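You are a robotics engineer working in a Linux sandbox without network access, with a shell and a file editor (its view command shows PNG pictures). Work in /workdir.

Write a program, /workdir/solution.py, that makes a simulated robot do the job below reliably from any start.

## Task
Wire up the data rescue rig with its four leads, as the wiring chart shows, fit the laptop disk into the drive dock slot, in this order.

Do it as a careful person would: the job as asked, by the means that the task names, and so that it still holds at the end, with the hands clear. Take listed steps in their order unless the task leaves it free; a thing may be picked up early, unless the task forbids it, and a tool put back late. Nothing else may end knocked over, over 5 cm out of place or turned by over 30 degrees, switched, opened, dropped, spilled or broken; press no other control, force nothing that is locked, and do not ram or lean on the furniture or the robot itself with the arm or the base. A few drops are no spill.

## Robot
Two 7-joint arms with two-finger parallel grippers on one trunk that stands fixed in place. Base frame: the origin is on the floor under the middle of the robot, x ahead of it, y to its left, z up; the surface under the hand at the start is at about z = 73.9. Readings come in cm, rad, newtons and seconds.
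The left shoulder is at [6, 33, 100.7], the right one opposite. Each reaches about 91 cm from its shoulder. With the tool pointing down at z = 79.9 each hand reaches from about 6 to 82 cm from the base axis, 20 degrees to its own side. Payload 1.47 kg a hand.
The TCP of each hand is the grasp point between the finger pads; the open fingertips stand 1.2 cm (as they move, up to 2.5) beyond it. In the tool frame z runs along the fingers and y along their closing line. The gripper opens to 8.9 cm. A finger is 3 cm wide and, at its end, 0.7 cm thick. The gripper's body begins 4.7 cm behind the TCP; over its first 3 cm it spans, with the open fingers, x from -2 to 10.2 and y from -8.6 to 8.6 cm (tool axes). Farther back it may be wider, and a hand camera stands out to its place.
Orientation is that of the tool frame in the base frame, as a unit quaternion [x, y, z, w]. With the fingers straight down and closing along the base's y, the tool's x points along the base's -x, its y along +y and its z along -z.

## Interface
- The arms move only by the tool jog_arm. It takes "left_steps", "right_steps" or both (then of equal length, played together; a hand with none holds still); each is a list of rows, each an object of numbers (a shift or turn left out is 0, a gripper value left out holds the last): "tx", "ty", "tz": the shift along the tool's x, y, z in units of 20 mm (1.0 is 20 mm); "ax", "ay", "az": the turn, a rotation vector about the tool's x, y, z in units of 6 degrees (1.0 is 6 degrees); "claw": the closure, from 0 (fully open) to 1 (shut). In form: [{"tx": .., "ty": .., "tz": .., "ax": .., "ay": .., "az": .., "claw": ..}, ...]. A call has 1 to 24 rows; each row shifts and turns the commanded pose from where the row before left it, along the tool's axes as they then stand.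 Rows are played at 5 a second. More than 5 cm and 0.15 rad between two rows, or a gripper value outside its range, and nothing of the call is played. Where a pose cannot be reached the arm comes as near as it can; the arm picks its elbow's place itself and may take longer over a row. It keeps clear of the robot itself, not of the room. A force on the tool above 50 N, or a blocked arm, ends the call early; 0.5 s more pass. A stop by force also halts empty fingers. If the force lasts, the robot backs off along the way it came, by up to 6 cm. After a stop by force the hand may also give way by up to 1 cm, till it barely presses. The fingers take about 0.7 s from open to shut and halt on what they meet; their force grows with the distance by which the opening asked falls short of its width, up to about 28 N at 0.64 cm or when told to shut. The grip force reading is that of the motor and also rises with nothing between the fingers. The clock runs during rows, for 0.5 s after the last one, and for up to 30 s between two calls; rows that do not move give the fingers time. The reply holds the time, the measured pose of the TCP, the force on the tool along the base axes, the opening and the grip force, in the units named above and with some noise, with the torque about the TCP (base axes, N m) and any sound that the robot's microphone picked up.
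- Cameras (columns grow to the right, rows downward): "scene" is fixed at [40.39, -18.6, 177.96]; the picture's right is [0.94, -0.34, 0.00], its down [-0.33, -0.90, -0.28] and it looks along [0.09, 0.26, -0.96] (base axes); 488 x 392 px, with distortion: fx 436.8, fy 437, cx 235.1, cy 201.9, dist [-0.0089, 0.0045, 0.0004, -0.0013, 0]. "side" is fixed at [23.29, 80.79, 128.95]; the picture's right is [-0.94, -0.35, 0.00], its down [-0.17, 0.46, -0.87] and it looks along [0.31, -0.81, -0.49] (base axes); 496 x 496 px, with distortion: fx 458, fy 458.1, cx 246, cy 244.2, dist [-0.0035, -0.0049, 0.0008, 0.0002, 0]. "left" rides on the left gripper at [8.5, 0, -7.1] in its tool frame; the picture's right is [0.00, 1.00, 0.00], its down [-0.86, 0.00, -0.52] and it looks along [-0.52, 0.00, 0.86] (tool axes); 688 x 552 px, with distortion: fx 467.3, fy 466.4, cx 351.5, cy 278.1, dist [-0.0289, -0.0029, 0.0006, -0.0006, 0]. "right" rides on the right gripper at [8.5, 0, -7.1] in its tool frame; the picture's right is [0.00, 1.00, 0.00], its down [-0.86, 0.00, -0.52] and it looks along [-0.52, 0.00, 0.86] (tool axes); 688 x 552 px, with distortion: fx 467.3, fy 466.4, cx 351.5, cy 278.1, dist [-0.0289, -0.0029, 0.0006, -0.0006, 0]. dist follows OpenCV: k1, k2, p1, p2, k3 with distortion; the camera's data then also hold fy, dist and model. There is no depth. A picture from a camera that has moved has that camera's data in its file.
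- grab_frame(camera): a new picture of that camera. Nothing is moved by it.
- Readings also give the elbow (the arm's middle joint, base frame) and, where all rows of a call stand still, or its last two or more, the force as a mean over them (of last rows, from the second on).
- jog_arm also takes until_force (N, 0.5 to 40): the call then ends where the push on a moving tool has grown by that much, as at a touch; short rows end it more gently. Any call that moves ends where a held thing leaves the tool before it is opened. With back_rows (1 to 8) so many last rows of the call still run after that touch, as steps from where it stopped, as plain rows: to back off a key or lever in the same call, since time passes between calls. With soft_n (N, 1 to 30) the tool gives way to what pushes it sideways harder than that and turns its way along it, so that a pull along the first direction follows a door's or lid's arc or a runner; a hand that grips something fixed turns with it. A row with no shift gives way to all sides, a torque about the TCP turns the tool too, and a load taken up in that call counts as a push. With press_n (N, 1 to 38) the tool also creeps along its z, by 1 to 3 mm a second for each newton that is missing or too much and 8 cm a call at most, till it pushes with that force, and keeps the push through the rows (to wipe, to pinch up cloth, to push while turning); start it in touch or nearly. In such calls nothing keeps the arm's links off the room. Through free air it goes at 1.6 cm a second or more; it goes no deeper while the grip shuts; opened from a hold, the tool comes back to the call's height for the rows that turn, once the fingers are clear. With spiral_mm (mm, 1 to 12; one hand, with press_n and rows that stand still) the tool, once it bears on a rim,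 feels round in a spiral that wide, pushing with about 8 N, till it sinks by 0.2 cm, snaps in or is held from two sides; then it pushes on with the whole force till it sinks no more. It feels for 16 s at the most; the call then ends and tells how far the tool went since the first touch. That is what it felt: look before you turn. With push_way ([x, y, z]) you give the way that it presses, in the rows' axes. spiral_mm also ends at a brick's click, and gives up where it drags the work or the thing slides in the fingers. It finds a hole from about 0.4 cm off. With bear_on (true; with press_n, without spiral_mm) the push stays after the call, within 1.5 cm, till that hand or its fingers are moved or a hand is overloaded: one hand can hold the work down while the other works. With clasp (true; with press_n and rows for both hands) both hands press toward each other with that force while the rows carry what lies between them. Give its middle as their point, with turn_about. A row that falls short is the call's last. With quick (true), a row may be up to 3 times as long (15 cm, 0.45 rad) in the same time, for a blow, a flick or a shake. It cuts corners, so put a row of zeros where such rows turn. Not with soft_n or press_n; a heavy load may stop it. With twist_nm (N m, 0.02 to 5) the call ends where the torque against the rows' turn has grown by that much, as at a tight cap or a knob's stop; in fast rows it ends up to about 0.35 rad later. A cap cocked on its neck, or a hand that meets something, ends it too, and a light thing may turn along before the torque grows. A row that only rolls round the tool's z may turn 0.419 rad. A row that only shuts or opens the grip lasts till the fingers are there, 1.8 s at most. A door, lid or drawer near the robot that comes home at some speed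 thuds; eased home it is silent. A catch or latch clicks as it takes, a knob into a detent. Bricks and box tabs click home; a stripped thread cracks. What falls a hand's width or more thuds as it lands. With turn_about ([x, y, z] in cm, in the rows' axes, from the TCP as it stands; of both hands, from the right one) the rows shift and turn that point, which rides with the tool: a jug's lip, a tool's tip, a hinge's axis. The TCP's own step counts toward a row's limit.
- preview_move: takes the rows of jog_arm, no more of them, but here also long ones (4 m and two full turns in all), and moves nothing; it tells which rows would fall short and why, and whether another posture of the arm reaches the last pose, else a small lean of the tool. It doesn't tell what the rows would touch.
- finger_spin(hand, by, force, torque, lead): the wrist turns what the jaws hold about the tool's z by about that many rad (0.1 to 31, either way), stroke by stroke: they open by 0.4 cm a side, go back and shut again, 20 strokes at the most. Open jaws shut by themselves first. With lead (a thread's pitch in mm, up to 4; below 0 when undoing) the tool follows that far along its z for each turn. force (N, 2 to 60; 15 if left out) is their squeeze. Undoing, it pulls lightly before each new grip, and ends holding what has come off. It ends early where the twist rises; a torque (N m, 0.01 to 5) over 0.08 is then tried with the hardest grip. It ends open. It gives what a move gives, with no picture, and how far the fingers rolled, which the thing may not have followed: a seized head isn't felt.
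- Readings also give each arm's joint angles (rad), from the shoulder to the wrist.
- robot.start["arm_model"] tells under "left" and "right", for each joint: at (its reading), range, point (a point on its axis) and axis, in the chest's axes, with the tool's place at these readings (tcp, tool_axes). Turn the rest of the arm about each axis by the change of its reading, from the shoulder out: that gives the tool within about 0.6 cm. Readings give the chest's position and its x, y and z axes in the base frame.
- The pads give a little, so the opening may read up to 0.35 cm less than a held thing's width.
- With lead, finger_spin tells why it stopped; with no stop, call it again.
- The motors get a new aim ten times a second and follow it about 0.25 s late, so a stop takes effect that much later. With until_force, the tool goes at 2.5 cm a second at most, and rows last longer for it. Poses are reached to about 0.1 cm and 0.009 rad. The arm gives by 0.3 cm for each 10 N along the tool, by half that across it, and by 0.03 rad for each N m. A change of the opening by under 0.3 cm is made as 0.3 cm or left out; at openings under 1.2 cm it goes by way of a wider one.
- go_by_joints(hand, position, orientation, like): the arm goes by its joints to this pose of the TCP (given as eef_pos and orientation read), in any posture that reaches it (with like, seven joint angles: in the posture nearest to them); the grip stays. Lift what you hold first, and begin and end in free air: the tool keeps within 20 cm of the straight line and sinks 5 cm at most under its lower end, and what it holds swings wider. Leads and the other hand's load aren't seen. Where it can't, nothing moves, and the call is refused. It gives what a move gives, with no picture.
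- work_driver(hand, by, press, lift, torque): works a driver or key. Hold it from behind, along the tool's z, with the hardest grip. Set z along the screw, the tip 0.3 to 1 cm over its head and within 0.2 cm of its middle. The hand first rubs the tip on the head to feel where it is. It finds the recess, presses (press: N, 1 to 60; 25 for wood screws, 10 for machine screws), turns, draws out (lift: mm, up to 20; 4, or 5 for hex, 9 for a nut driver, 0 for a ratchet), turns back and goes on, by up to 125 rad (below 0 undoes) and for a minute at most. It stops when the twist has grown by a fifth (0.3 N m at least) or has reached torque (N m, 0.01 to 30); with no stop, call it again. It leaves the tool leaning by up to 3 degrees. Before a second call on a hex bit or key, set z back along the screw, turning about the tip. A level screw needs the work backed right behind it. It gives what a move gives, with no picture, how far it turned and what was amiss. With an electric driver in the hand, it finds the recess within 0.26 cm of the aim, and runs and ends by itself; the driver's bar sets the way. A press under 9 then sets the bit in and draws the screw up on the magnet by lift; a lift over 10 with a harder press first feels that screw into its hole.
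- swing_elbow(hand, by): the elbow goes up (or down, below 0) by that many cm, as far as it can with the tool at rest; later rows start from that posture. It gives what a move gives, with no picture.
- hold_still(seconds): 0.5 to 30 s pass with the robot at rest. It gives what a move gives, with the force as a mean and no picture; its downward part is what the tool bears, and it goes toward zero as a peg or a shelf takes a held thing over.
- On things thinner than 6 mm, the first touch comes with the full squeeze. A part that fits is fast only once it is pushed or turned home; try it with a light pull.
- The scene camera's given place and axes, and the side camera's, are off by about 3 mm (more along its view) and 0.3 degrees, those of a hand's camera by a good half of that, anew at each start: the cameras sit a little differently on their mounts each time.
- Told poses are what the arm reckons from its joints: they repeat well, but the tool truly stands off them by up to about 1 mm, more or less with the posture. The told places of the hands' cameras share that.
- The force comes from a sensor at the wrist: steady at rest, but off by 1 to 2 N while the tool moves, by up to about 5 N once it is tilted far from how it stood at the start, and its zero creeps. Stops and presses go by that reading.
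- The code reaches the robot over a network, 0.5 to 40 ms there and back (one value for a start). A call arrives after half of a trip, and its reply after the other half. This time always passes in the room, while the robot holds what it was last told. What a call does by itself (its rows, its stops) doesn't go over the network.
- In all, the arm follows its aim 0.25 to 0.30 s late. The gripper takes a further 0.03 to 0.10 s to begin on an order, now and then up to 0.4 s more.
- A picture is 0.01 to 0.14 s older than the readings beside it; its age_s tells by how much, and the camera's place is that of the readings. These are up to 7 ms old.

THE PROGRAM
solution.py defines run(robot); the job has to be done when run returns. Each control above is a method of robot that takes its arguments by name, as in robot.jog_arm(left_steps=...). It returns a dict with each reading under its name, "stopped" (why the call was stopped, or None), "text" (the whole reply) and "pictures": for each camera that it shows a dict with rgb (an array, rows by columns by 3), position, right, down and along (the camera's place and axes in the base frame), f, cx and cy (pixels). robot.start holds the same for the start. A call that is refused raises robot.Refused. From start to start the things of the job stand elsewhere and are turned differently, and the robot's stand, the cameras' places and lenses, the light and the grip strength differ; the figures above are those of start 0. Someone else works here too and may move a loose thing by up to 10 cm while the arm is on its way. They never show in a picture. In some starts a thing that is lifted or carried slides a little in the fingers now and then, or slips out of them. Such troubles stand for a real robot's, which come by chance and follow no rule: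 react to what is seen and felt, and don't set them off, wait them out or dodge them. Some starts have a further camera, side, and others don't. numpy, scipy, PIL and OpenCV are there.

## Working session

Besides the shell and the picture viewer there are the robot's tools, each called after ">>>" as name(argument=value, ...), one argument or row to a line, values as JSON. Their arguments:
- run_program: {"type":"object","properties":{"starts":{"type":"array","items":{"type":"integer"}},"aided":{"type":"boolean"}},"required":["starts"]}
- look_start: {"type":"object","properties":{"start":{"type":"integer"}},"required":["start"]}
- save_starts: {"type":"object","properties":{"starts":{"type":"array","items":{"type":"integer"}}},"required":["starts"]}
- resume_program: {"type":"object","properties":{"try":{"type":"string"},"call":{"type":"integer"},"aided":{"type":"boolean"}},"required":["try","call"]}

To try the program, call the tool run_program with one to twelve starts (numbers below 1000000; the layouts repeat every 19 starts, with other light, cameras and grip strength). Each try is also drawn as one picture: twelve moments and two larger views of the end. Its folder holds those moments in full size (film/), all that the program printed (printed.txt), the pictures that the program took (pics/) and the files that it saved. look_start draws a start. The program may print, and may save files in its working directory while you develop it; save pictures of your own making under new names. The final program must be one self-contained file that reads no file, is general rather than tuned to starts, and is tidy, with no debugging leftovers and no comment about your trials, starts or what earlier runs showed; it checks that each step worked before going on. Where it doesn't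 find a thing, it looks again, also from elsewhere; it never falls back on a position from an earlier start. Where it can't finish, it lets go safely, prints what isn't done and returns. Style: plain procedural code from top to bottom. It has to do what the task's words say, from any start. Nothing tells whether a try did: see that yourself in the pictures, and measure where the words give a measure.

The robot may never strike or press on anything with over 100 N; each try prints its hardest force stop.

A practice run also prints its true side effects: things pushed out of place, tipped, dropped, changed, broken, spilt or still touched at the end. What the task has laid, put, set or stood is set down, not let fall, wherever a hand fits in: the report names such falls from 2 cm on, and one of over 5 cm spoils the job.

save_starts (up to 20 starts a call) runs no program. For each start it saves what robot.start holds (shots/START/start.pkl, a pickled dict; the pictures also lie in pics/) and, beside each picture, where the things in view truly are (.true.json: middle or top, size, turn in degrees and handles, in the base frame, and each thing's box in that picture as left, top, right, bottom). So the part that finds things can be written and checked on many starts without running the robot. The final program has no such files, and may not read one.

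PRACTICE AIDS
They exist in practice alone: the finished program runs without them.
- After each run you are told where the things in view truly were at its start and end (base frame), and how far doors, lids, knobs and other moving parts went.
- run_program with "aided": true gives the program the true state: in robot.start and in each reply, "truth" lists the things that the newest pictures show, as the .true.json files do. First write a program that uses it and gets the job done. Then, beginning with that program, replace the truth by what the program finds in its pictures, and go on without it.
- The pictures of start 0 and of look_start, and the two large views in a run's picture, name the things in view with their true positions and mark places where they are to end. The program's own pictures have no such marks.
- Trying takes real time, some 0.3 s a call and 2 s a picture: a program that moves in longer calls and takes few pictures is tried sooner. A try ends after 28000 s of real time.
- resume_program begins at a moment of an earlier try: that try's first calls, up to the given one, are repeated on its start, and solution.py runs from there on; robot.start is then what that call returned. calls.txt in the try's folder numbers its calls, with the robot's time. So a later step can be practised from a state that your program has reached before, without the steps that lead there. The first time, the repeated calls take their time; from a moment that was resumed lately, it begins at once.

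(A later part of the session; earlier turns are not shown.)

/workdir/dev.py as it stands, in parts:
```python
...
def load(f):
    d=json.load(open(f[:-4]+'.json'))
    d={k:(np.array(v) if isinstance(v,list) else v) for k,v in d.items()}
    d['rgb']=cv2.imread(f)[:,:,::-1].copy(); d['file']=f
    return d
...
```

```bash
cd /workdir && cat src/p4_survey.py src/p5_plan.py
```

```text
# ----------------------------------------------------------------------------------------
# Surveying the bench
# ----------------------------------------------------------------------------------------

def calibrate_camera(hand):
    """Find how a hand's camera sits on its mount, from the fingers against the bare table."""
    best = 0.4
    for aside in (5, -hand.side * 15, -hand.side * 28):
        target = np.r_[hand.points[0, :2] + (26, aside), job.table]
        yaw = np.degrees(np.arctan2(aside, 30)) - 25 * hand.side * roll_sign(hand)
        view = look_at(target, yaw, -25, 33, [hand])
        if view:
            mount, share = camera_mount(view, view.tool, opening_of(hand))
            print("mount", hand.name, place_of(hand.mount @ mount), round(share, 2))  #D
            if share > best:
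                hand.mount, best = hand.mount @ mount, share
        if best > 0.7:
            return


def wide_views(first):
    """The given views, then new ones from above all along the bench."""
    yield from first
    for ahead, aside in ((55, 30), (55, 0), (42, 45), (42, 15), (68, 15), (55, -25)):
        view = look_at(np.array([ahead, aside, job.table]), 0, -5, 40)
        if view:
            yield view


def look_at_front(pose):
    return look_at(placed(pose, (0, 0, 4)), yaw_of(pose), 20, 29)


def locate_device(name, guess):
    """Look at a device's front near a guessed pose and note where it is; tell if it was there."""
    view = look_at_front(guess)
    if not view:
        return False
    guesses = [guess @ frame((depth, 0, 0), yaw) for depth in np.arange(-4.5, 5, 1.5)
               for yaw in (-12, -6, 0, 6, 12)]
    pose = search_print(view, device_print(name), guesses, 6.0)[1]
    pose, score = fit_print([view], device_print(name), pose, [2, 2, 2, 0, 0, 0.2])
    print(name, place_of(pose), round(yaw_of(pose), 1), round(score, 2))  #D
    if score > 0.55:
        job.devices[name] = pose
    return score > 0.55


def find_rig(start_views):
    """Find the blue dock, then the other devices along its row, and the table's height."""
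    for view in wide_views(start_views):
        top = patch_of(view, colour_layer(view, "blue") > 0.22, job.table + 6, 3.2)
        if top is not None and locate_device("DRIVE DOCK", frame(top - (1, 0, 6))):
            break
    else:
        raise Trouble("the drive dock was not found")
    job.rig = job.devices["DRIVE DOCK"]
    job.table = job.rig[2, 3]
    for name, device in DEVICES.items():
        guesses = (job.rig @ frame((0, aside - device.right, 0)) for aside in (0, 10, -10, 20, -20))
        if name not in job.devices and not any(locate_device(name, guess) for guess in guesses):
            raise Trouble("the %s was not found" % name.lower())
    job.table = np.median([pose[2, 3] for pose in job.devices.values()])
    for pose in job.devices.values():
        pose[:3, 3] += (job.table - pose[2, 3]) * (UP - pose[:3, 0])
    places = np.array([place_of(pose) for pose in job.devices.values()])
    slope = np.polyfit(places[:, 1], places[:, 0], 1)[0]
    job.rig = frame(place_of(job.rig), -np.degrees(np.arctan(slope)))


def stand_in(view):
    """Where a view shows the dull red drive stand, or None."""
    layer = colour_layer(view, "red")
    near_lead = cv2.dilate(np.uint8(layer > 0.4), disc(9)) > 0
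    return patch_of(view, (layer > 0.1) & ~near_lead & (front_mask(view) > 0), job.table + 2.4, 1.3)


def find_disk(first_views):
    """Find the disk in its stand by its label."""
    for view in wide_views(first_views):
        stand = stand_in(view)
        for yaw in () if stand is None else (90, 30, 140, -40):
            close = look_at(stand + 4 * UP, yaw, 15, 27)
            if not close:
                continue
            guesses = [frame(stand - 1.7 * UP, yaw + turn) @ frame((depth, 0, 0))
                       for turn in range(-56, 57, 8) for depth in np.arange(-3, 4.6, 1.5)]
            pose = search_print(close, disk_print(), guesses, 4.0)[1]
            pose, score = fit_print([close], disk_print(), pose, [2, 2, 2, 0, 0, 0.3])
            print("disk", stand, place_of(pose), round(yaw_of(pose), 1), round(score, 2))  #D
            if score > 0.55:
                job.stand = job.disk = pose
                return
    raise Trouble("the disk was not found")


def on_rig(place):
    """A place in the rig's frame: x is 0 at the devices' fronts, y runs to the left."""
    return placed(inverse(job.rig), place)


def lane_of(socket):
    return on_rig(place_of(socket_pose(socket)))[1]


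def open_sockets(colour):
    return [socket for socket in CHART[colour] if socket not in job.fitted]


def lead_views(colour):
    """The views taken since anything was last touched, then new ones round a lead's sockets."""
    yield from list(job.views)
    middle = np.mean([lane_of(socket) for socket in CHART[colour]])
    for ahead, aside, yaw in ((-15, 0, 0), (-10, -9, 30), (-10, 9, -30), (-18, -22, 0),
                              (-18, 22, 0), (-26, 0, 60), (-26, 0, -60)):
        view = look_at(placed(job.rig, (ahead, middle + aside, 0)), yaw_of(job.rig) + yaw, -10, 34)
        if view:
            job.views.append(view)
            yield view


def find_plugs(colour, wanted):
    """So many loose plugs of a lead, if they can be seen, from left to right."""
    found = []
    for view in lead_views(colour):
        found = distinct(found + plugs_in(view, colour))[:wanted]
        if len(found) == wanted and found[-1].sureness > 1.3:
            break
    print(" found", colour, [(on_rig(place_of(p.pose))[:2], round(yaw_of(p.pose)), round(float(p.sureness), 2)) for p in found])  #D
    return sorted(found, key=lambda plug: -on_rig(placed(plug.pose, (-5, 0, 0)))[1])


# ----------------------------------------------------------------------------------------
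# Planning
# ----------------------------------------------------------------------------------------

HOVER = 6.0
LANE_WIDTH = 3.3


def solid_points():
    """Points over the tops of the things that a hand must not touch."""
    points = []
    for pose, (xs, ys, zs) in solid_things():
        grid = [np.linspace(*ends, int((ends[1] - ends[0]) / 0.6) + 2) for ends in (xs, ys)]
        points.append(placed(pose, corners(*grid, zs[1:])))
    return np.vstack(points)


def lead_points(plug, colours=CHART):
    """Points of the leads that were seen round a plug; fitted cables hang in the air."""
    view = plug.sight[0]
    mask = table_mask(view)
    for block in plug_blocks(plug.colour):
        blank_out(view, mask, placed(plug.pose, corners(*block)), rim=6)
    eye, points = place_of(view.pose), []
    for colour in colours:
        rows, columns = np.nonzero((lead_mask(view, colour) * mask)[::3, ::3])
        rays = np.c_[3 * columns, 3 * rows, np.ones(len(rows))] @ inverse(view.lens).T
        rays = rays @ view.pose[:3, :3].T
        rays /= rays[:, 2:]
        spots = eye + rays * (job.table + 0.4 - eye[2])
        if open_sockets(colour):
            points.append(spots)
        if len(open_sockets(colour)) < 2:
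            for _ in range(4):
                height = np.interp(on_rig(spots)[:, 0], (-17, -6), (0.4, SOCKET_HEIGHT))
                spots = eye + rays * (job.table + height - eye[2])[:, None]
            points.append(spots)
    return np.vstack(points)


def hand_blocks(opening):
    """Boxes round the fingers, the gripper's body and its camera, and what the fingers hold."""
    return finger_blocks(opening) + [
        ((-1.6, 1.6), (-opening / 2, opening / 2), (0, finger_reach(opening))),
        ((-3.2, 3.2), (-4.5, 4.5), (-12, -4.4)), ((6.6, 11.4), (-2.0, 2.0), (-12, -6.1)),
        ((-5.4, 6.6), (-2.5, 2.5), (-12, -8.0))]


def gaps(tool, blocks, points):
    """How far each near point stays from a hand that comes in along its fingers."""
    near = points[np.linalg.norm(points - place_of(tool), axis=1) < 20]
    local, gap = placed(inverse(tool), near), np.full(len(near) + 1, 9.0)
    for block in blocks:
        low, high = np.sort(block, axis=1).T
        low[2] = -np.inf
        outside = np.maximum(np.maximum(low - local, local - high), 0)
        gap[1:] = np.minimum(gap[1:], np.linalg.norm(outside, axis=1))
    return gap


def grasp_pose(pose, opening, back, tilt, turn=0):
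    """The tool's pose with the fingertips just off the table, so far behind a plug's shoulder."""
    tool = tool_pose((0, 0, 0), yaw_of(pose) + turn, tilt)
    lowest = min(placed(tool, plate)[:, 2].min() for plate in finger_plates(opening))
    grip = placed(tool, (0, 0, finger_reach(opening) - 0.4))
    return shifted(tool, np.r_[(placed(pose, (-back, 0, 0)) - grip)[:2], job.table + 0.15 - lowest])


def grasps(plug, home):
    """Ways to take hold of a plug, the best first. Only a square one will do for plugging in."""
    solids, clutter, width, found = solid_points(), lead_points(plug), PLUGS[plug.colour].width, []
    near = solids[np.linalg.norm(solids - place_of(plug.pose), axis=1) < 22]
    for back, tilt, turn, spare in product((2.0, 2.5, 1.2, 3.2, 0.2, 4.9, 6.2),
                                           (0, 10, 22, 35, -10, -22), (0, 180), (1.5, 0.7)):
        tool = grasp_pose(plug.pose, width + spare, back, tilt, turn)
        blocks = hand_blocks(width + spare)
        square = back in (2.0, 2.5) and abs(tilt) <= 10
        if square and home is not None:
            square = gaps(home @ inverse(plug.pose) @ tool, hand_blocks(width), solids).min() > 0.1
        cost = (abs(back - 2) * 0.5 + abs(tilt) / 12 + turn / 50 + 0.3 * (spare < 1)
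                + (4 + 3 * job.shifts[plug.colour]) * (not square))
        room = gaps(tool, blocks, near).min()
        if room > 0.15:
            caught = np.count_nonzero(gaps(tool, blocks, clutter) < 0.1)
            found.append(SimpleNamespace(
                tool=tool, opening=width + spare, square=square,
                style=(back, tilt, turn, spare, int(caught), round(float(room), 1)),  #D
                cost=cost + 2 * max(0.8 - room, 0) + min(caught, 6) * 1.2 + caught / 50))
    return sorted(found, key=lambda grasp: grasp.cost)


def arm_for(poses):
    """The (cost, hand, sign of roll) that reaches all these tool poses best, or None."""
    choices = []
    for hand in job.hands.values():
        costs = {sign: 0.7 * hand.parked + 0.5 * (sign != roll_sign(hand)) for sign in (-1, 1)}
        for pose in poses:
            options = postures(hand, pose) if costs else {}
            costs = {sign: costs[sign] + options[sign][0] * 3 / len(poses) for sign in costs
                     if sign in options and options[sign][0] < AWKWARD}
        choices += [(cost + job.balks[hand.name, sign], hand, sign) for sign, cost in costs.items()]
    return min(choices, key=lambda choice: choice[0], default=None)


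def plan_grasp(plug, home, spot):
    """The best grasp and arm that take a plug home or, failing that, to a free spot."""
    best = None
    for grasp in grasps(plug, home)[:120]:
        if best and grasp.cost > best.cost:
            break
        for goal, detour in ((home if grasp.square else None, 0), (spot, 6 * grasp.square)):
            if goal is None:
                continue
            ends = [goal @ frame((ahead, 0, 0)) @ inverse(plug.pose) @ grasp.tool
                    for ahead in ((0, -6) if goal is home else (0,))]
            arm = arm_for([grasp.tool, grasp.tool @ frame((0, 0, -HOVER))] + ends)
            if arm:
                grasp.cost += arm[0] + detour * (home is not None)
                grasp.hand, grasp.sign, grasp.square = arm[1], arm[2], goal is home
                best = grasp if not best or grasp.cost < best.cost else best
                break
    if not best:
        raise Trouble("no hand can get at a %s plug" % plug.colour)
    return best


def free_spot(plug, banned):
    """A pose near a plug's own where it would lie clear of everything, and out of a banned band."""
    others = [colour for colour in CHART if colour != plug.colour]
    things = np.vstack([solid_points(), lead_points(plug, others)])
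    now, best = on_rig(place_of(plug.pose)), None
    mates = [on_rig(place_of(mate.pose)) for mate in plug.mates]
    for ahead, aside in product((-6, -8, -10, -13, -16), now[1] + np.arange(-18, 19)):
        spot = job.rig @ frame((ahead, aside, PLUGS[plug.colour].thick / 2))
        room = gaps(grasp_pose(spot, 3.4, 2.0, 0), hand_blocks(3.4), things).min()
        lane = min([abs(lane_of(socket) - aside) for socket in job.fitted] + [9])
        cost = (np.hypot(ahead - now[0], aside - now[1]) / 3 + abs(ahead + 8) / 4
                + 8 * max(1.3 - room, 0) + 3 * max(5 - lane, 0)
                + 30 * (banned[0] - 1 < aside < banned[1] + 1)
                + sum(3 * max(4.5 - (aside - y) * np.sign(now[1] - y), 0) for _, y, _ in mates))
        if not best or cost < best[0]:
            best = cost, spot
    return best[1]


def next_move(loose, failures):
    """The next plug to move, its socket (None to clear it away), and the band it has to leave.

    A fitted cable hangs over the table in front of its sockets, so what lies there goes first.
    """
    moves = []
    for colour, plugs in loose.items():
        sockets = sorted(open_sockets(colour), key=lambda socket: -lane_of(socket))
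        low, high = sorted(lane_of(socket) for socket in CHART[colour])
        inner = [socket for pair in CHART.values() for socket in pair if low < lane_of(socket) < high]
        for plug, socket in zip(plugs, sockets):
            lane, now = lane_of(socket), on_rig(place_of(plug.pose))[1]
            band = (lane, lane) if len(sockets) == 2 else (low, high)
            band = band[0] - LANE_WIDTH, band[1] + LANE_WIDTH
            in_the_way = [other for others in loose.values() for other in others
                          if other is not plug and on_rig(plug_middle(other.pose))[0] > -22
                          and band[0] < on_rig(plug_middle(other.pose))[1] < band[1]]
            passed = [one for one in inner
                      if len(sockets) == 1 or (lane_of(one) - lane) * (lane_of(one) - now) < 0]
            outward = (lane - now) * (1 if lane == high else -1)
            cost = (2 * len(in_the_way) + sum(0.3 if one in job.fitted else 5 for one in passed)
                    + 0.1 * list(CHART).index(colour) - 0.002 * outward + failures[colour] // 2)
            moves.append((cost, plug, socket, band, in_the_way))
    if not moves:
        raise Trouble("no loose plug was found")
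    _, plug, socket, band, in_the_way = min(moves, key=lambda move: move[0])
    for other in in_the_way:
        if job.shifts[other.colour] < 3:
            return other, None, band
    return plug, socket, (np.inf, np.inf)
```

```bash
cd /workdir && cat src/p6_leads.py src/p7_disk.py
```

```text
# ----------------------------------------------------------------------------------------
# Wiring
# ----------------------------------------------------------------------------------------

def look_again(hand, plug):
    """The plug as the hand's camera now shows it; a stiff cable may hold its tail up."""
    view = look(hand)
    near = [one for one in plugs_in(view, plug.colour) if distance(one.pose, plug.pose) < 2.5]
    if not near:
        raise Trouble("a %s plug is no longer where it was" % plug.colour)
    again = min(near, key=lambda one: distance(one.pose, plug.pose))
    again.mates = plug.mates
    pose, share = fit_outline([again.sight], *plug_shape(plug.colour), again.pose,
                              [0.5, 0.5, 0.3, 0, 0.2, 0.2])
    print("  again", difference(plug.pose, again.pose)[[0, 1, 5]] * [1, 1, 57], round(float(again.sureness), 2), "free", (difference(again.pose, pose) * [1, 1, 1, 57, 57, 57])[[0, 2, 4]], round(share, 2))  #D
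    if share > 0.8 and not -0.07 < pose[2, 0] < 0.18:
        lowest = min(placed(pose, corners(*block))[:, 2].min() for block in plug_blocks(plug.colour))
        ray = place_of(pose) - place_of(view.pose)
        again.pose = shifted(pose, ray * (job.table - lowest) / ray[2])
    return again


def hover_over(plug, home, spot):
    """Bring a hand over a plug. Gives the plug as seen from there, and the grasp for it."""
    grasp = plan_grasp(plug, home, spot)
    for _ in range(3):
        hand, hover = grasp.hand, grasp.tool @ frame((0, 0, -HOVER))
        rise(hand)
        set_opening(hand, grasp.opening)
        fly(hand, hover, grasp.sign)
        plug = look_again(hand, plug)
        grasp = plan_grasp(plug, home, spot)
        change = difference(hover, grasp.tool @ frame((0, 0, -HOVER)))
        if (grasp.hand is hand and grasp.sign == roll_sign(hand)
                and np.abs(change * [1, 1, 1, 8, 8, 8]).max() < 1):
            break
    else:
        fly(grasp.hand, grasp.tool @ frame((0, 0, -HOVER)), grasp.sign)
    return plug, grasp


def pick_plug(plug, socket, banned):
    """Take hold of a plug. Gives the hand, and whether the grip will do for plugging it in."""
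    spot = free_spot(plug, banned)
    plug, grasp = hover_over(plug, socket and socket_pose(socket), spot)
    hand, job.views = grasp.hand, []
    print("  grasp", hand.name, grasp.sign, grasp.style, grasp.square, round(grasp.cost, 1))  #D
    set_opening(hand, grasp.opening)
    if jog(hand, grasp.tool @ frame((0, 0, -1.9)), step=0.5, until_force=5):
        raise Trouble("the hand met something above a %s plug" % plug.colour)
    if distance(look_again(hand, plug).pose, plug.pose) > 0.7:
        raise Trouble("a %s plug moved under the hand" % plug.colour)
    if not jog(hand, grasp.tool @ frame((0, 0, -0.3)), step=0.2, until_force=4):
        jog(hand, grasp.tool @ frame((0, 0, 0.6)), step=0.1, until_force=3)
    above = tool_of(hand)[2, 3] + 0.15 - grasp.tool[2, 3]
    if above > 0.7:
        raise Trouble("the fingers came down on something at a %s plug" % plug.colour)
    jog(hand, shifted(grasp.tool, UP * above))
    set_opening(hand, 0)
    excess = opening_of(hand) - PLUGS[plug.colour].width
    print("  gripped above %.2f excess %.2f" % (above, excess), job.reading[hand.name + "_grasp_force"])  #D
    if opening_of(hand) < EMPTY:
        raise Trouble("the fingers missed a %s plug" % plug.colour)
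    hold = inverse(shifted(grasp.tool, place_of(tool_of(hand)) - place_of(grasp.tool))) @ plug.pose
    hold[1, 3] = (inverse(grasp.tool) @ plug.pose)[1, 3]
    hand.load = SimpleNamespace(colour=plug.colour, hold=hold, width=opening_of(hand), spot=spot)
    hand.load.seen = held_plug(hand, look(hand))
    return hand, grasp.square and abs(excess) < 0.13


def held_plug(hand, view):
    """The pixel at which a view shows the middle of the held plug."""
    load = hand.load
    sight = view, colour_layer(view, load.colour), np.ones_like(view.open)
    pose, share = fit_outline([sight], *plug_shape(load.colour), view.tool @ load.hold,
                              [0.5, 0.05, 0.5, 0, 0.2, 0.02], reaches=(24, 16, 10, 6, 4, 3))
    print("  held", (difference(view.tool @ load.hold, pose) * [1, 1, 1, 57, 57, 57])[[0, 2, 4]], round(share, 2), project(view, plug_middle(pose)))  #D
    return project(view, plug_middle(pose))


def check_grip(hand):
    if opening_of(hand) < hand.load.width - 0.2:
        raise Trouble("something slipped from the %s hand" % hand.name)


def check_hold(hand):
    """Make sure that the held plug has not slid in the fingers. Gives the view that shows it."""
    check_grip(hand)
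    view = look(hand)
    if np.linalg.norm(held_plug(hand, view) - hand.load.seen) > 10:
        raise Trouble("a %s plug slid in the fingers" % hand.load.colour)
    return view


def carry(hand, goal, lift):
    """Carry the held plug over a pose, at least so high above the table and clear of everything."""
    start, end, solids = hand.aim, goal @ inverse(hand.load.hold), solid_points()
    body = np.vstack([placed(hand.load.hold, corners(*block))
                      for block in plug_blocks(hand.load.colour)])
    blocks = hand_blocks(opening_of(hand)) + [np.transpose([body.min(0), body.max(0)])]
    for height in np.arange(min(lift, 13), 14):
        up, over = (shifted(pose, UP * (job.table + height - (pose @ hand.load.hold)[2, 3]))
                    for pose in (start, end))
        rooms = [gaps(nudged(up, difference(up, over) * part), blocks, solids).min()
                 for part in np.linspace(0, 1, int(distance(up, over)) + 5)]
        if min(rooms) > min(0.8, 0.9 * rooms[0], 0.9 * rooms[-1]):
            break
    if height > lift: print("  carry at", height)  #D
    jog(hand, up, step=1.5)
    check_grip(hand)
    travel(hand, over, stray=0.5)
    check_grip(hand)


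def put_down(hand):
    """Lower what the hand holds until it rests on something, and let go of it."""
    for height, step, force in ((0.9, 0.5, 9), (0.2, 0.15, 4)):
        lowest = min(placed(hand.aim, plate)[:, 2].min()
                     for plate in finger_plates(opening_of(hand)))
        drop = lowest - job.table - height
        if drop > 0 and jog(hand, shifted(hand.aim, -UP * drop), step=step, until_force=force):
            if height > 0.5: print("  put down early", hand.aim[2, 3] - job.table, force_on(hand))  #D
            break
    let_go(hand)


def let_go(hand):
    """Open the fingers a little and draw the hand back along them."""
    set_opening(hand, min(max(opening_of(hand), 1.2) + 0.9, FULL_OPENING))
    hand.load = None
    jog(hand, hand.aim @ frame((0, 0, -4)), step=1.5)


def ease_off(hand):
    """Take the strain off a hand that presses on something."""
    jog(hand, shifted(hand.aim, place_of(tool_of(hand)) - place_of(hand.aim)), step=0.5)


def push_in(hand, home, way, limit):
    """Push on towards the tool's home pose, giving way sideways, until the plug snaps in.

    Yields how far short of home the tool is and how hard it pushes, and None for the snap.
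    """
    at_rest, step = force_on(hand), 0.4 * way
    for _ in range(20):
        stopped = jog(hand, shifted(hand.aim, step), step=0.2)
        load = force_on(hand) - at_rest
        push, lack = -load @ way, (place_of(home) - place_of(tool_of(hand))) @ way
        print("%.2f:%.0f" % (lack, push), end=" ")  #D
        if "snap" in job.reading["text"]:
            jog(hand, shifted(hand.aim, 0.15 * way))
            print("snap", load)  #D
            yield None
        yield lack, push
        if stopped or push > limit or lack < -0.3:
            print("end", load)  #D
            return
        step = (0.3 if push < limit - 9 else 0.15) * way + 0.04 * (load + push * way)


def start_plug(hand, home, way):
    """Push the held plug from just outside its socket; it ends "home", "started" or "blocked"."""
    tip = PLUGS[hand.load.colour].tip
    settle(hand, shifted(home, -way * (tip + 0.3)))
    touch, limit = None, min(1.05 * job.reading[hand.name + "_grasp_force"], 36)
    for state in push_in(hand, home, way, limit):
        if state is None:
            return "home"
        lack, push = state
        touch = touch or (state if push > 2 else None)
        if touch and push > touch[1] + 9 and lack > max(touch[0] - 0.08, 0.6):
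            return "blocked"
    return "started" if touch and lack < touch[0] - 0.15 else "blocked"


def press_home(hand, goal):
    """Press on the back of a started plug, with a finger each side of its cable."""
    plug, way = PLUGS[hand.load.colour], goal[:3, 0]
    set_opening(hand, plug.width + 0.9)
    hand.load = None
    home = tool_pose(placed(goal, (-BODY_LENGTH - 1.55, 0, finger_reach(0.8) - 1.1)),
                     yaw_of(hand.aim) + 180)
    jog(hand, shifted(hand.aim, -way * (plug.tip + 2.5)), step=1.0)
    settle(hand, shifted(home, -way * (plug.tip + 0.2)))
    set_opening(hand, 0.8)
    done = any(state is None or (state[0] < 0.1 and state[1] > 35)
               for state in push_in(hand, home, way, 41))
    jog(hand, shifted(home, -way * plug.tip), step=0.5)
    return done


def plug_in(hand, socket):
    """Carry the held plug to its socket and push it in; tell if it went fully home."""
    load, device = hand.load, job.devices[socket[0]]
    goal, tip = socket_pose(socket), PLUGS[load.colour].tip
    carry(hand, goal @ frame((-tip - 5, 0, 0)), 5.4)
    travel(hand, goal @ frame((-tip - 1.3, 0, 0)) @ inverse(load.hold))
    seen, score = fit_print([check_hold(hand)], socket_print(socket), device,
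                            [0.3, 0.3, 0, 0, 0, 0], widths=(2.0, 1.0))
    print("  socket", difference(device, seen)[:2], round(score, 2))  #D
    if score > 0.65:
        goal = seen @ inverse(device) @ goal
    way = goal[:3, 0]
    for aside, up in ((0, 0), (0, 0.16), (0, -0.16), (0.14, 0), (-0.14, 0), (0, 0.33), (0, -0.33)):
        home = goal @ frame((0, aside, up)) @ inverse(load.hold)
        outcome = start_plug(hand, home, way)
        if outcome != "blocked":
            break
        print("blocked", force_on(hand))  #D
        jog(hand, shifted(home, -way * (tip + 0.3)), step=0.5)
        check_hold(hand)
    else:
        raise Trouble("the %s plug did not go into %s" % (load.colour, " ".join(socket)))
    ease_off(hand)
    job.fitted[socket] = load.colour
    done = outcome == "home" or press_home(hand, goal)
    let_go(hand)
    return done


def lay_aside(hand):
    """Put the held plug down on its free spot, or else right where the hand is."""
    load = hand.load
    load.width = opening_of(hand)
    job.shifts[load.colour] += 1
    ahead, _, height = on_rig(place_of(hand.aim @ load.hold))
    if height > 3 and ahead > -4:
        jog(hand, shifted(hand.aim, job.rig[:3, 0] * (-4 - ahead)), step=1.0)
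    try:
        if opening_of(hand) >= EMPTY:
            carry(hand, load.spot, max(2.2, height))
    except Trouble as trouble:
        print("Note:", trouble)
    if opening_of(hand) >= EMPTY:
        put_down(hand)
    hand.load = None


def fit_plugs():
    """Fit every plug that is still loose."""
    loose, failures = {}, Counter()
    for _ in range(40):
        for colour in CHART:
            if open_sockets(colour) and not loose.get(colour):
                loose[colour] = find_plugs(colour, len(open_sockets(colour)))
        if not loose:
            return
        if sum(failures.values()) > 9:
            break
        plug, socket, banned = next_move(loose, failures)
        plug.mates = [other for other in loose.pop(plug.colour) if other is not plug]
        print(round(job.reading["clock"]), "MOVE", plug.colour, socket)  #D
        try:
            hand, square = pick_plug(plug, socket, banned)
            stuck = square and not plug_in(hand, socket)
        except Trouble as trouble:
            print("Note:", trouble)
            failures[plug.colour] += 1
            loose, job.views, stuck = {}, [], False
        if stuck:
            del job.fitted[socket]
            raise Trouble("the %s plug stopped short in %s" % (plug.colour, " ".join(socket)))
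        for hand in job.hands.values():
            if hand.load:
                lay_aside(hand)
    raise Trouble("too many attempts at the leads failed")


def empty_sockets():
    """The sockets of the chart whose rim can be seen, so that no plug is in them."""
    empty = []
    for name, device in job.devices.items():
        view = look_at_front(device)
        for socket in job.fitted if view else ():
            if socket[0] == name:
                score = fit_print([view], socket_print(socket), device, [0.3, 0.3, 0, 0, 0, 0],
                                  widths=(2.0, 1.0))[1]
                print(" %.2f" % score, end="")  #D
                empty += [socket] * int(score > 0.68)
    return empty


def wire_up():
    """Fit all the leads as the chart shows, and see that none has come out again."""
    for _ in range(3):
        fit_plugs()
        pulled = [socket for socket in empty_sockets() if find_plugs(job.fitted[socket], 1)]
        if not pulled:
            return
        for socket in pulled:
            del job.fitted[socket]
    raise Trouble("a plug keeps coming out")


# ----------------------------------------------------------------------------------------
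# The disk
# ----------------------------------------------------------------------------------------

def slot_pose():
    return job.devices["DRIVE DOCK"] @ frame(SLOT_FLOOR)


def held_disk(hand):
    """Note how the disk now sits in the fingers, which keep it square and central."""
    check_grip(hand)
    view, label = look(hand), frame((0, 0, 6))
    pose = view.tool @ hand.load.hold
    guesses = [pose @ label @ frame((depth, 0, 0), pitch=pitch) @ inverse(label)
               for depth in (0, -1, 1, 2) for pitch in (0, -12, 12)]
    seen = search_print(view, disk_print(), guesses, 3.0)[1]
    seen, score = fit_print([view], disk_print(), seen, [1, 0.3, 1, 0.05, 0.3, 0.05])
    print("  held disk", (difference(pose, seen) * [1, 1, 1, 57, 57, 57])[[0, 2, 4]], round(score, 2))  #D
    if score > 0.45:
        hand.load.hold = nudged(hand.load.hold, difference(pose, seen) * [1, 0, 1, 0, 1, 0])


def pick_disk():
    """Take the disk by its edges, with the camera on its label. Gives the hand."""
    grip = tool_pose((0, 0, DISK[2] - 1.6), 0, 20)
    arm = arm_for([job.disk @ grip, slot_pose() @ grip])
    if not arm:
        raise Trouble("no hand can get at the disk")
    _, hand, sign = arm
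    rise(hand)
    set_opening(hand, FULL_OPENING)
    fly(hand, job.disk @ grip @ frame((0, 0, -7)), sign)
    view = look(hand)
    pose = search_print(view, disk_print(), [job.disk], 2.0)[1]
    pose, score = fit_print([view], disk_print(), pose, [1, 1, 1, 0, 0, 0.2])
    print("  disk again", difference(job.disk, pose) * [1, 1, 1, 57, 57, 57], round(score, 2))  #D
    if score < 0.55:
        raise Trouble("the disk is no longer where it was")
    jog(hand, pose @ grip @ frame((0, 0, -4.5)), step=1.0)
    if jog(hand, pose @ grip, step=0.5, until_force=5):
        raise Trouble("the hand met something above the disk")
    set_opening(hand, 0)
    hand.load = SimpleNamespace(hold=inverse(grip), width=DISK[1] - 0.3)
    held_disk(hand)
    return hand


def seat_disk(hand, slot):
    """Carry the held disk over a slot, lower it to the floor and let go of it."""
    load = hand.load
    jog(hand, shifted(hand.aim, UP * (job.table + 9.7 - (hand.aim @ load.hold)[2, 3])), step=1.0)
    held_disk(hand)
    travel(hand, shifted(slot, UP * (job.table + 9.7 - slot[2, 3])) @ inverse(load.hold), stray=0.5)
    for ahead, aside in ((0, 0), (0, 0), (0.25, 0), (-0.25, 0), (0, 0.25), (0, -0.25)):
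        held_disk(hand)
        home = slot @ frame((ahead, aside, 0)) @ inverse(load.hold)
        settle(hand, shifted(home, 4.0 * UP))
        jog(hand, shifted(home, -0.6 * UP), step=0.25, until_force=5)
        check_grip(hand)
        jog(hand, shifted(hand.aim, -0.5 * UP), step=0.25)
        ease_off(hand)
        held_disk(hand)
        print("  disk down", placed(inverse(slot), place_of(tool_of(hand) @ load.hold)))  #D
        if (tool_of(hand) @ load.hold)[2, 3] < slot[2, 3] + 0.5:
            set_opening(hand, FULL_OPENING)
            let_go(hand)
            return
        jog(hand, shifted(hand.aim, UP * (slot[2, 3] + 4.5 - (hand.aim @ load.hold)[2, 3])), step=1.0)
    raise Trouble("the disk did not go into the slot")


def disk_is_docked():
    slot = slot_pose()
    view = look_at(placed(slot, (0, 0, 6)), yaw_of(slot), 20, 22)
    pose, score = fit_print([view], disk_print(), slot, [0, 0.3, 1, 0, 0, 0])
    print("  docked", difference(slot, pose)[:3], round(score, 2))  #D
    return score > 0.5 and distance(pose, slot) < 0.4


def dock_disk():
    """Fit the disk into the dock's slot, and see that it stands on the slot's floor."""
    for _ in range(6):
        try:
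            seat_disk(pick_disk(), slot_pose())
        except Trouble as trouble:
            print("Note:", trouble)
        for hand in job.hands.values():
            if hand.load and opening_of(hand) > hand.load.width:
                seat_disk(hand, job.stand)
            hand.load = None
        if disk_is_docked():
            job.docked = True
            return
        find_disk([])
    raise Trouble("too many attempts at the disk failed")


# ----------------------------------------------------------------------------------------
# The job
# ----------------------------------------------------------------------------------------

def run(robot):
    vars(job).update(robot=robot, reading=robot.start, table=74.0, devices={}, fitted={},
                     stand=None, disk=None, docked=False, views=[], shifts=Counter(),
                     balks=Counter())
    job.hands = {name: make_hand(name, robot.start) for name in ("right", "left")}
    try:
        for hand in job.hands.values():
            calibrate_camera(hand)
        start_views = [hand_view(job.hands[name], robot.start["pictures"][name])
                       for name in ("left", "right")]
        find_rig(start_views)
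        find_disk(start_views[:1])
        wire_up()
        dock_disk()
    except (Trouble, robot.Refused) as trouble:
        print("Stopped:", trouble)
    for hand in job.hands.values():
        try:
            if hand.load and opening_of(hand) >= EMPTY:
                put_down(hand)
            park(hand)
        except (Trouble, robot.Refused) as trouble:
            print("Note:", trouble)
    for colour in CHART:
        for socket in open_sockets(colour):
            print("Not done: the %s lead is not in %s" % (colour, " ".join(socket)))
    if not job.docked:
        print("Not done: the disk is not in the dock")
```

```bash
cd /workdir && cat build.py debug.py rp.py t7.py sm.py pr.sh; ls runs
```

```text
import glob,sys,re
s=''.join(open(f).read() for f in sorted(glob.glob('/workdir/src/p*.py')))
open('/workdir/sol.py','w').write(s)
if 'final' in sys.argv: s=''.join(l for l in s.splitlines(True) if not l.rstrip().endswith('#D'))
for a in sys.argv[1:]:
    if a.endswith('.py'): s+=open(a).read()
if 'final' not in sys.argv: s+=open('/workdir/debug.py').read()
if 'lib' not in sys.argv: open('/workdir/solution.py','w').write(s.rstrip()+'\n')


import pickle as _pickle, copy as _copy
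_log, _look, _run = [], look, run
def look(hand):
    view = _look(hand)
    print("#%d" % len(_log), end="")
    _log.append(_copy.deepcopy(dict(hand=hand.name, mount=hand.mount, opening=opening_of(hand), load=hand.load and vars(hand.load),
        reading={k: v for k, v in job.reading.items() if k.startswith(("left_", "right_"))}, arms={n: dict(parked=h.parked, aim=h.aim) for n, h in job.hands.items()},
        job={k: v for k, v in vars(job).items() if k in ("table", "devices", "fitted", "stand", "disk", "rig")})))
    return view
class _Spy:
    def __init__(self, robot): self._robot = robot
    def __getattr__(self, name):
        thing = getattr(self._robot, name)
        if name in ("start", "Refused"): return thing
        def call(**k):
            r = thing(**k)
            if r.get("stopped") and "until_force" not in k: print("  STOP", name, r["stopped"])
            for line in r["text"].splitlines():
                if line.startswith(("sound", "heard", "microphone")) and "snap" not in line: print("  SOUND", line)
            return r
        return call
def run(robot):
    np.set_printoptions(precision=2, suppress=True, linewidth=200, legacy="1.25")
    try:
        _run(_Spy(robot))
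    finally:
        _pickle.dump(_log, open("log.pkl", "wb"))
        print("\n" * 1, "END", len(job.fitted), round(job.reading["clock"]), " " * 4000)
import sol,pickle,glob,re,dev,os,sys; from sol import *; from mont import mont
np.set_printoptions(precision=2,suppress=True,linewidth=170,legacy="1.25")
def setup(run):
    global F,LOG
    D=glob.glob(f'runs/{run}')[0]; d=pickle.load(open('shots/0/start.pkl','rb'))
    vars(job).update(reading=d,fitted={},views=[],shifts=Counter(),devices={},stand=None,disk=None,table=74)
    job.hands={n:make_hand(n,d) for n in ('right','left')}
    LOG=pickle.load(open(D+'/log.pkl','rb'))
    F=[f for f in sorted(glob.glob(D+'/pics/*.png'),key=lambda f:int(f.split('/')[-1].split('_')[0])) if '/000_' not in f]
    return LOG
def view(i):
    e=LOG[i]; h=job.hands[e['hand']]; job.reading[h.name+'_grip_width']=e['opening']; h.mount=e['mount']; vars(job).update(e['job'])
    if 'reading' in e: job.reading.update(e['reading'])
    for n,a in e.get('arms',{}).items(): vars(job.hands[n]).update(a)
    h.load=e['load'] and SimpleNamespace(**e['load'])
    v=hand_view(h,dev.load(F[i])); v.hand=h; return v
def pic(v,layer=None,pose=None,colour=None,z=3,half=110,pts=None):
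    a=(v.rgb.clip(0,1.2)/1.2)**.6 if layer is None else np.dstack([layer.clip(0,1)]*3)
    im=cv2.resize((a[:,:,::-1]*255).astype(np.uint8),None,fx=z,fy=z,interpolation=cv2.INTER_CUBIC)
    if colour:
        for p in project(v,placed(pose,outline(v,pose,*plug_shape(colour))[0])): cv2.circle(im,(int((p[0]+.5)*z),int((p[1]+.5)*z)),1,(0,255,0),-1)
    if pts is not None:
        for p in project(v,pts): cv2.circle(im,(int((p[0]+.5)*z),int((p[1]+.5)*z)),1,(255,0,255),-1)
    if pose is not None:
        c=project(v,placed(pose,(-1.8,0,0)))*z; im=cv2.getRectSubPix(im,(int(1.3*half*z),2*half*z),tuple(map(float,c)))
    return im[::-1,::-1].copy()
if __name__=='__main__':
    setup(sys.argv[1]); I=eval(sys.argv[2])
    mont([pic(view(i),z=1) for i in I],'v/a.png',int(sys.argv[3]) if len(sys.argv)>3 else 3,float(sys.argv[4]) if len(sys.argv)>4 else .7,labels=[f"{i} call {F[i].split('/')[-1][:3]}" for i in I])
from rp import *
ims=[]
for run,js in eval(sys.argv[1]):
    L=setup(run); c=sys.argv[2]
    for j in js:
        v=view(j); l=colour_layer(v,c); G=plug_guesses(v,c,l,table_mask(v)); P=plugs_in(v,c); m=view_middle(v,job.table)
        print(j,[(round(s,2),round(yaw_of(g))) for s,g in G],[(round(p.sureness,2),round(yaw_of(p.pose))) for p in P])
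        g=min([g for s,g in G] or [frame(m)],key=lambda g:np.linalg.norm(place_of(g)-m)); Q=min([p.pose for p in P] or [g],key=lambda g:np.linalg.norm(place_of(g)-m))
        ims+=[pic(v,None,Q,c,z=2),pic(v,l*table_mask(v),g,c,z=2)]
mont(ims,'v/a.png',6)
import sys,glob,re
for D in sorted(glob.glob(f'/workdir/runs/{sys.argv[1]}*')):
    o=D.split('_')[-1]+': '
    for l in open(D+'/printed.txt'):
        l=re.sub(r'#\d+','',l).rstrip()
        if m:=re.match(r"(\d+) MOVE (\w+) (.*)",l): o+=f" {m[2][:3]}>{'-' if m[3]=='None' else m[3][2]}"
        elif m:=re.match(r"  grasp (\w)\w+ (\S+) \((\S+), (\S+), (\S+), \S+ (\d+).*\) (\w+)",l): o+=f"{m[1]}"+('' if m[7]=='True' and m[5]=='0' and int(m[6])<3 else f"[{m[3]},{m[4]},{m[5]},{m[6]}{'' if m[7]=='True' else ' aside'}]")
        elif 'snap' in l: o+='(%d)'%max(int(x) for x in re.findall(r':(-?\d+)',l))
        elif m:=re.match(r"  gripped above (\S+) excess (\S+)",l): o+='' if float(m[1])<.3 and abs(float(m[2]))<.1 else '{%s %s}'%(m[1],m[2])
        elif 'blocked' in l: o+='B'
        elif ' end ' in l: o+='E'
        elif re.search('Note|Not done|Stopped|STOP|SOUND|early|Error|END|docked|jog short|stop ',l): o+=' <'+l.strip()[:90]+'>'
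        elif m:=re.match(r'(( -?\d\.\d\d){3,})',l): o+=' chk %.2f'%max(map(float,m[1].split()))
    print(o+'\n')
#!/bin/bash
sed -E 's/np\.(float|int)(64|32)//g; s/array//g; s/ +/ /g; s/[()]//g' /workdir/runs/$1*/printed.txt
002_start0
003_start0
004_start0
005_start0
006_start0
007_start1
008_start1
009_start20
009_start26
009_start28
010_start21
010_start22
010_start23
010_start24
010_start25
010_start26
010_start27
010_start28
010_start29
010_start30
011_start40
011_start41
011_start42
011_start43
011_start44
011_start45
011_start46
011_start47
```

```bash
cd /workdir && python sm.py 011_start4[167]; ./pr.sh 011_start46 | tail -32 | cut -c1-260
```

```text
start41:  red>Pl(15) yel>Rr(11) blu>Rr(8) blu>Dl(15) red>Dl(18) bla>Sr <Note: the right arm refused a move: it found no way there; nothing moved> bla>Sr <Note: the right arm refused a move: it found no way there; nothing moved> bla>Sr <Note: the right arm refused a move: it found no way there; nothing moved> bla>Sr <Note: the right arm refused a move: it found no way there; nothing moved> yel>Bl[2.0,0,0,0 aside] <SOUND heard: thud> yel>Bl[4.9,35,0,74 aside] <Note: a yellow plug moved under the hand> yel>Bl[6.2,22,0,126 aside] <Note: a yellow plug is no longer where it was> bla>Sr <Note: the right arm refused a move: it found no way there; nothing moved> bla>Sr <Note: the right arm refused a move: it found no way there; nothing moved> yel>Bl[6.2,22,0,129 aside] <Note: a yellow plug is no longer where it was> yel>Bl[4.9,35,0,86 aside] <Note: a yellow plug moved under the hand> <Stopped: too many attempts at the leads failed> <Not done: the yellow lead is not in BACKUP SERVER NETWORK> <Not done: the black lead is not in RESCUE COMPUTER VIDEO> <Not done: the black lead is not in SMALL MONITOR VIDEO> <Not done: the disk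 is not in the dock> <END 5 725>

start46:  red>Pl(18) red>Dl(14) blu>Rl(9) blu>Dl(12) yel>Rr(12) bla>Sr <Note: a black plug moved under the hand> <STOP go_by_joints stopped (right hand): the force on the tool passed its limit at 63 N (th> <stop stopped (right hand): the force on the tool passed its limit at 63 N (the readings ar> <Stopped: the right arm was held up on its way> <Not done: the yellow lead is not in BACKUP SERVER NETWORK> <Not done: the black lead is not in RESCUE COMPUTER VIDEO> <Not done: the black lead is not in SMALL MONITOR VIDEO> <Not done: the disk is not in the dock> <END 5 309>

start47:  red>Dl(9) red>PlB(19) blu>Rl(21) blu>Dl(10) bla>Sr <Note: the right arm refused a move: it found no way there; nothing moved> bla>Sr <Note: the right arm refused a move: it found no way there; nothing moved> <Note: the right arm refused a move: it found no way there; nothing moved> bla>Sr <Note: a black plug is no longer where it was> bla>Sr <Note: a black plug is no longer where it was> bla>-r[2.0,10,0,0 aside] yel>Br{0.68 0.00}(13) yel>Rl(14) bla>Sr <Note: a black plug moved under the hand> bla>Sr <Note: the right arm refused a move: it found no way there; nothing moved> bla>Sr <Note: the right arm refused a move: it found no way there; nothing moved> bla>Sr <Note: the right arm refused a move: it found no way there; nothing moved> bla>Sr <Note: the right arm refused a move: it found no way there; nothing moved> bla>Sr <Note: the right arm refused a move: it found no way there; nothing moved> <Stopped: too many attempts at the leads failed> <Not done: the black lead is not in RESCUE COMPUTER VIDEO> <Not done: the black lead is not in SMALL MONITOR VIDEO> <Not done: the disk is not in the dock> <END 6 736>

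 gripped above 0.13 excess -0.03 28.0
#26 held [ 0.07 -0.03 -1.11] 0.95 [358.71 382.39]
#27 held [ 0.05 -0.03 -0.15] 0.95 [359.05 382.34]
 socket [-0.15 0.04] 0.94
0.79:1 0.57:4 0.45:6 0.33:10 0.03:8 -0.13:12 snap [-11.9 1.2 1.8]
207 MOVE yellow 'RESCUE COMPUTER', 'NETWORK'
#28 again [-0.02 0.02 -0.47] 1.86 free [ 0.07 -0.03 -4.6 ] 0.99
 grasp right -1 2.0, 0, 0, 1.5, 0, 3.2 True 0.1
#29 again [ 0.02 0.02 -0.07] 1.87 free [ 0.14 -0.12 -2.17] 0.98
 gripped above 0.12 excess 0.01 27.4
#30 held [-0.06 0.02 1.51] 0.92 [344.45 388.76]
#31 held [-0.05 0.01 1.67] 0.95 [344.3 388.92]
 socket [-0.09 -0.08] 0.9
1.15:-0 0.95:2 0.71:3 0.57:6 0.41:10 0.22:12 -0.02:11 snap [-10.5 0.6 0. ]
#32 found yellow [[ -6.51, -37.42], -31, 1.9]
249 MOVE black 'SMALL MONITOR', 'VIDEO'
#33 again [-0.02 -0.42 -7.89] 1.36 free [ 0.11 0.03 -5.73] 0.99
#34 again [0.05 0.46 7.17] 1.75 free [-0.05 0.08 -0.72] 0.89
#35 again [-0.53 -0.63 -9.95] 1.37 free [-0.29 0.28 17.69] 0.5
 grasp right 1 2.5, 10, 0, 1.5, 0, 9.0 True 2.1
#36 again [0.93 0.77 9.93] 1.37 free [ -0.32 0.3 -11.09] 0.87
Note: a black plug moved under the hand
 STOP go_by_joints stopped right hand: the force on the tool passed its limit at 63 N the readings are from after the stop; the commanded pose is now the measured one
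 posture [-1.43 -0.61 1.31 2.42 0.78 0.87 2.73] [ 1.03 0.48 -1.09 2.42 1. 0.65 2.59]
 stop stopped right hand: the force on the tool passed its limit at 63 N the readings are from after the stop; the commanded pose is now the measured one [ 48.74 -36.08 89.82] [ 47.64 -35.78 76.41] [-0.4 -0.5 -0.6]
Stopped: the right arm was held up on its way
Not done: the yellow lead is not in BACKUP SERVER NETWORK
Not done: the black lead is not in RESCUE COMPUTER VIDEO
Not done: the black lead is not in SMALL MONITOR VIDEO
Not done: the disk is not in the dock

 END 5 309 
```

```bash
cd /workdir && ./pr.sh 011_start47 | grep -n -B4 -A2 -E "refused|posture" | cut -c1-300 | head -80; python - <<'E'
import pickle,numpy as np
d=pickle.load(open('shots/0/start.pkl','rb'))
for n in ('left','right'):
    print(n,np.round(d['arm_model'][n]['range'],2).tolist()); print(np.round(d['arm_model'][n]['axis'],2).tolist()); print(np.round(d['arm_model'][n]['point'],1).tolist())
E
```

```text
55- grasp right -1 2.0, 10, 0, 1.5, 0, 6.1 True 1.7
56-#30 again [0.2 0.04 0.12] 1.88 free [ 0.03 -0.02 -0.23] 0.97
57- gripped above 0.12 excess -0.02 27.8
58-#31 held [ 0.23 0.22 -6.6 ] 0.79 [346.91 382.29]
59:Note: the right arm refused a move: it found no way there; nothing moved
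60-#32 found yellow [[ -3.97, -28.99], 29, 1.81, [ -6.6 , -24.55], 27, 1.68]
61- found black [[ -4. , -37.77], -21, 1.98, [ -7.95, -46.5 ], -5, 1.89]
--
64- grasp right 1 2.0, 0, 0, 1.5, 0, 4.7 True 1.7
65-#34 again [ 0.19 0.09 -0.11] 1.85 free [ 0.05 -0.03 -1.52] 1.0
66- gripped above 0.07 excess 0.02 28.2
67-#35 held [ 0.19 -0.06 0.26] 0.97 [346.85 391.43]
68:Note: the right arm refused a move: it found no way there; nothing moved
69:Note: the right arm refused a move: it found no way there; nothing moved
70-#36 found yellow [[ -3.98, -29. ], 29, 1.83, [ -6.6 , -24.57], 27, 1.69]
71- found black [[ -4.01, -37.78], -20, 1.98, [ -7.89, -46.62], -4, 1.87]
--
121- grasp right -1 2.0, 10, 0, 1.5, 0, 1.9 True 3.7
122-#63 again [0.04 0.03 0.15] 1.8 free [ 0.06 -0.04 -0.67] 1.0
123- gripped above 0.10 excess 0.02 28.3
124-#64 held [ 0.15 0.23 -7.26] 0.84 [346.85 380.39]
125:Note: the right arm refused a move: it found no way there; nothing moved
126-#65#66#67 found black [[ -8. , -47.44], -10, 1.93, [ -8.67, -20.8 ], 45, 1.86]
127-543 MOVE black 'SMALL MONITOR', 'VIDEO'
--
129- grasp right -1 2.0, 10, 0, 1.5, 0, 4.0 True 5.8
130-#69 again [-0.04 0.02 0.15] 1.87 free [ 0.07 -0.06 -0.31] 1.0
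131- gripped above 0.12 excess 0.02 28.2
132-#70 held [ 0.06 0.25 -6.53] 0.81 [346.89 379.47]
133:Note: the right arm refused a move: it found no way there; nothing moved
134-#71#72#73 found black [[ -8.04, -47.65], -9, 1.94, [ -8.8 , -21.09], 45, 1.88]
135-599 MOVE black 'SMALL MONITOR', 'VIDEO'
--
137- grasp right 1 2.0, 10, 0, 1.5, 0, 4.2 True 6.0
138-#75 again [ 0.01 -0.02 0.21] 1.85 free [ 0.02 -0.02 0.18] 1.0
139- gripped above 0.11 excess -0.02 27.8
140-#76 held [ 0.11 0.22 -6.38] 0.82 [346.96 379.51]
141:Note: the right arm refused a move: it found no way there; nothing moved
142-#77 found black [[ -7.97, -47.78], -8, 1.91, [ -9.03, -21.51], 46, 1.37]
143-652 MOVE black 'SMALL MONITOR', 'VIDEO'
--
145- grasp right -1 2.0, 10, 0, 1.5, 0, 4.2 True 7.8
146-#79 again [-0.02 0.07 0.18] 1.85 free [-0.01 0. 0.09] 1.0
147- gripped above 0.13 excess -0.02 27.9
148-#80 held [ 0.07 0.22 -6.98] 0.83 [346.93 379.39]
149:Note: the right arm refused a move: it found no way there; nothing moved
150-#81 found black [[ -8.01, -47.93], -8, 1.96, [ -9.13, -21.9 ], 45, 1.38]
151-684 MOVE black 'SMALL MONITOR', 'VIDEO'
--
153- grasp right 1 2.0, 10, 0, 1.5, 0, 4.4 True 7.9
154-#83 again [-0.02 0.07 0.23] 1.82 free [ 0.09 -0.07 -0.38] 0.99
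155- gripped above 0.12 excess -0.02 28.1
156-#84 held [ 0.14 0.23 -6.83] 0.84 [346.89 382.24]
157:Note: the right arm refused a move: it found no way there; nothing moved
158-#85 found black [[ -7.94, -48.06], -8, 1.95, [ -9.24, -22.16], 46, 1.45]
159-Stopped: too many attempts at the leads failed
left [[-3.05, 3.05], [-2.02, 2.06], [-3.05, 3.05], [-0.05, 3.16], [-3.05, 3.05], [-1.66, 3.11], [-3.05, 3.05]]
[[0.0, 0.0, -1.0], [0.5, 0.87, 0.0], [0.38, -0.22, -0.9], [0.33, 0.94, -0.09], [-0.94, 0.34, 0.04], [0.34, 0.94, 0.0], [-0.0, -0.0, 1.0]]
[[6.0, 33.0, 0.0], [6.0, 33.0, 0.0], [-5.2, 39.4, 26.3], [-0.6, 38.0, 28.6], [32.1, 27.0, 34.9], [32.1, 27.0, 34.9], [39.3, 24.5, 25.2]]
right [[-3.05, 3.05], [-2.02, 2.06], [-3.05, 3.05], [-0.05, 3.16], [-3.05, 3.05], [-1.66, 3.11], [-3.05, 3.05]]
[[0.0, 0.0, 1.0], [-0.68, 0.73, 0.0], [-0.17, -0.16, 0.97], [-0.62, 0.78, 0.02], [0.78, 0.62, -0.09], [-0.62, 0.78, 0.0], [-0.0, 0.0, -1.0]]
[[6.0, -33.0, 0.0], [6.0, -33.0, 0.0], [1.0, -37.6, 28.5], [5.1, -34.5, 29.7], [32.4, -12.9, 34.4], [32.4, -12.9, 34.4], [38.3, -8.2, 24.6]]
```

```bash
cd /workdir && grep -n -i -B3 "refus" runs/011_start47/calls.txt | cut -c1-420 | head -40; head -5 runs/011_start47/calls.txt | cut -c1-400
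```

```text
1 1.8 s go_by_joints
2 3.4 s go_by_joints
3 5.2 s go_by_joints
4 5.2 s grab_frame
5 6.7 s go_by_joints
```

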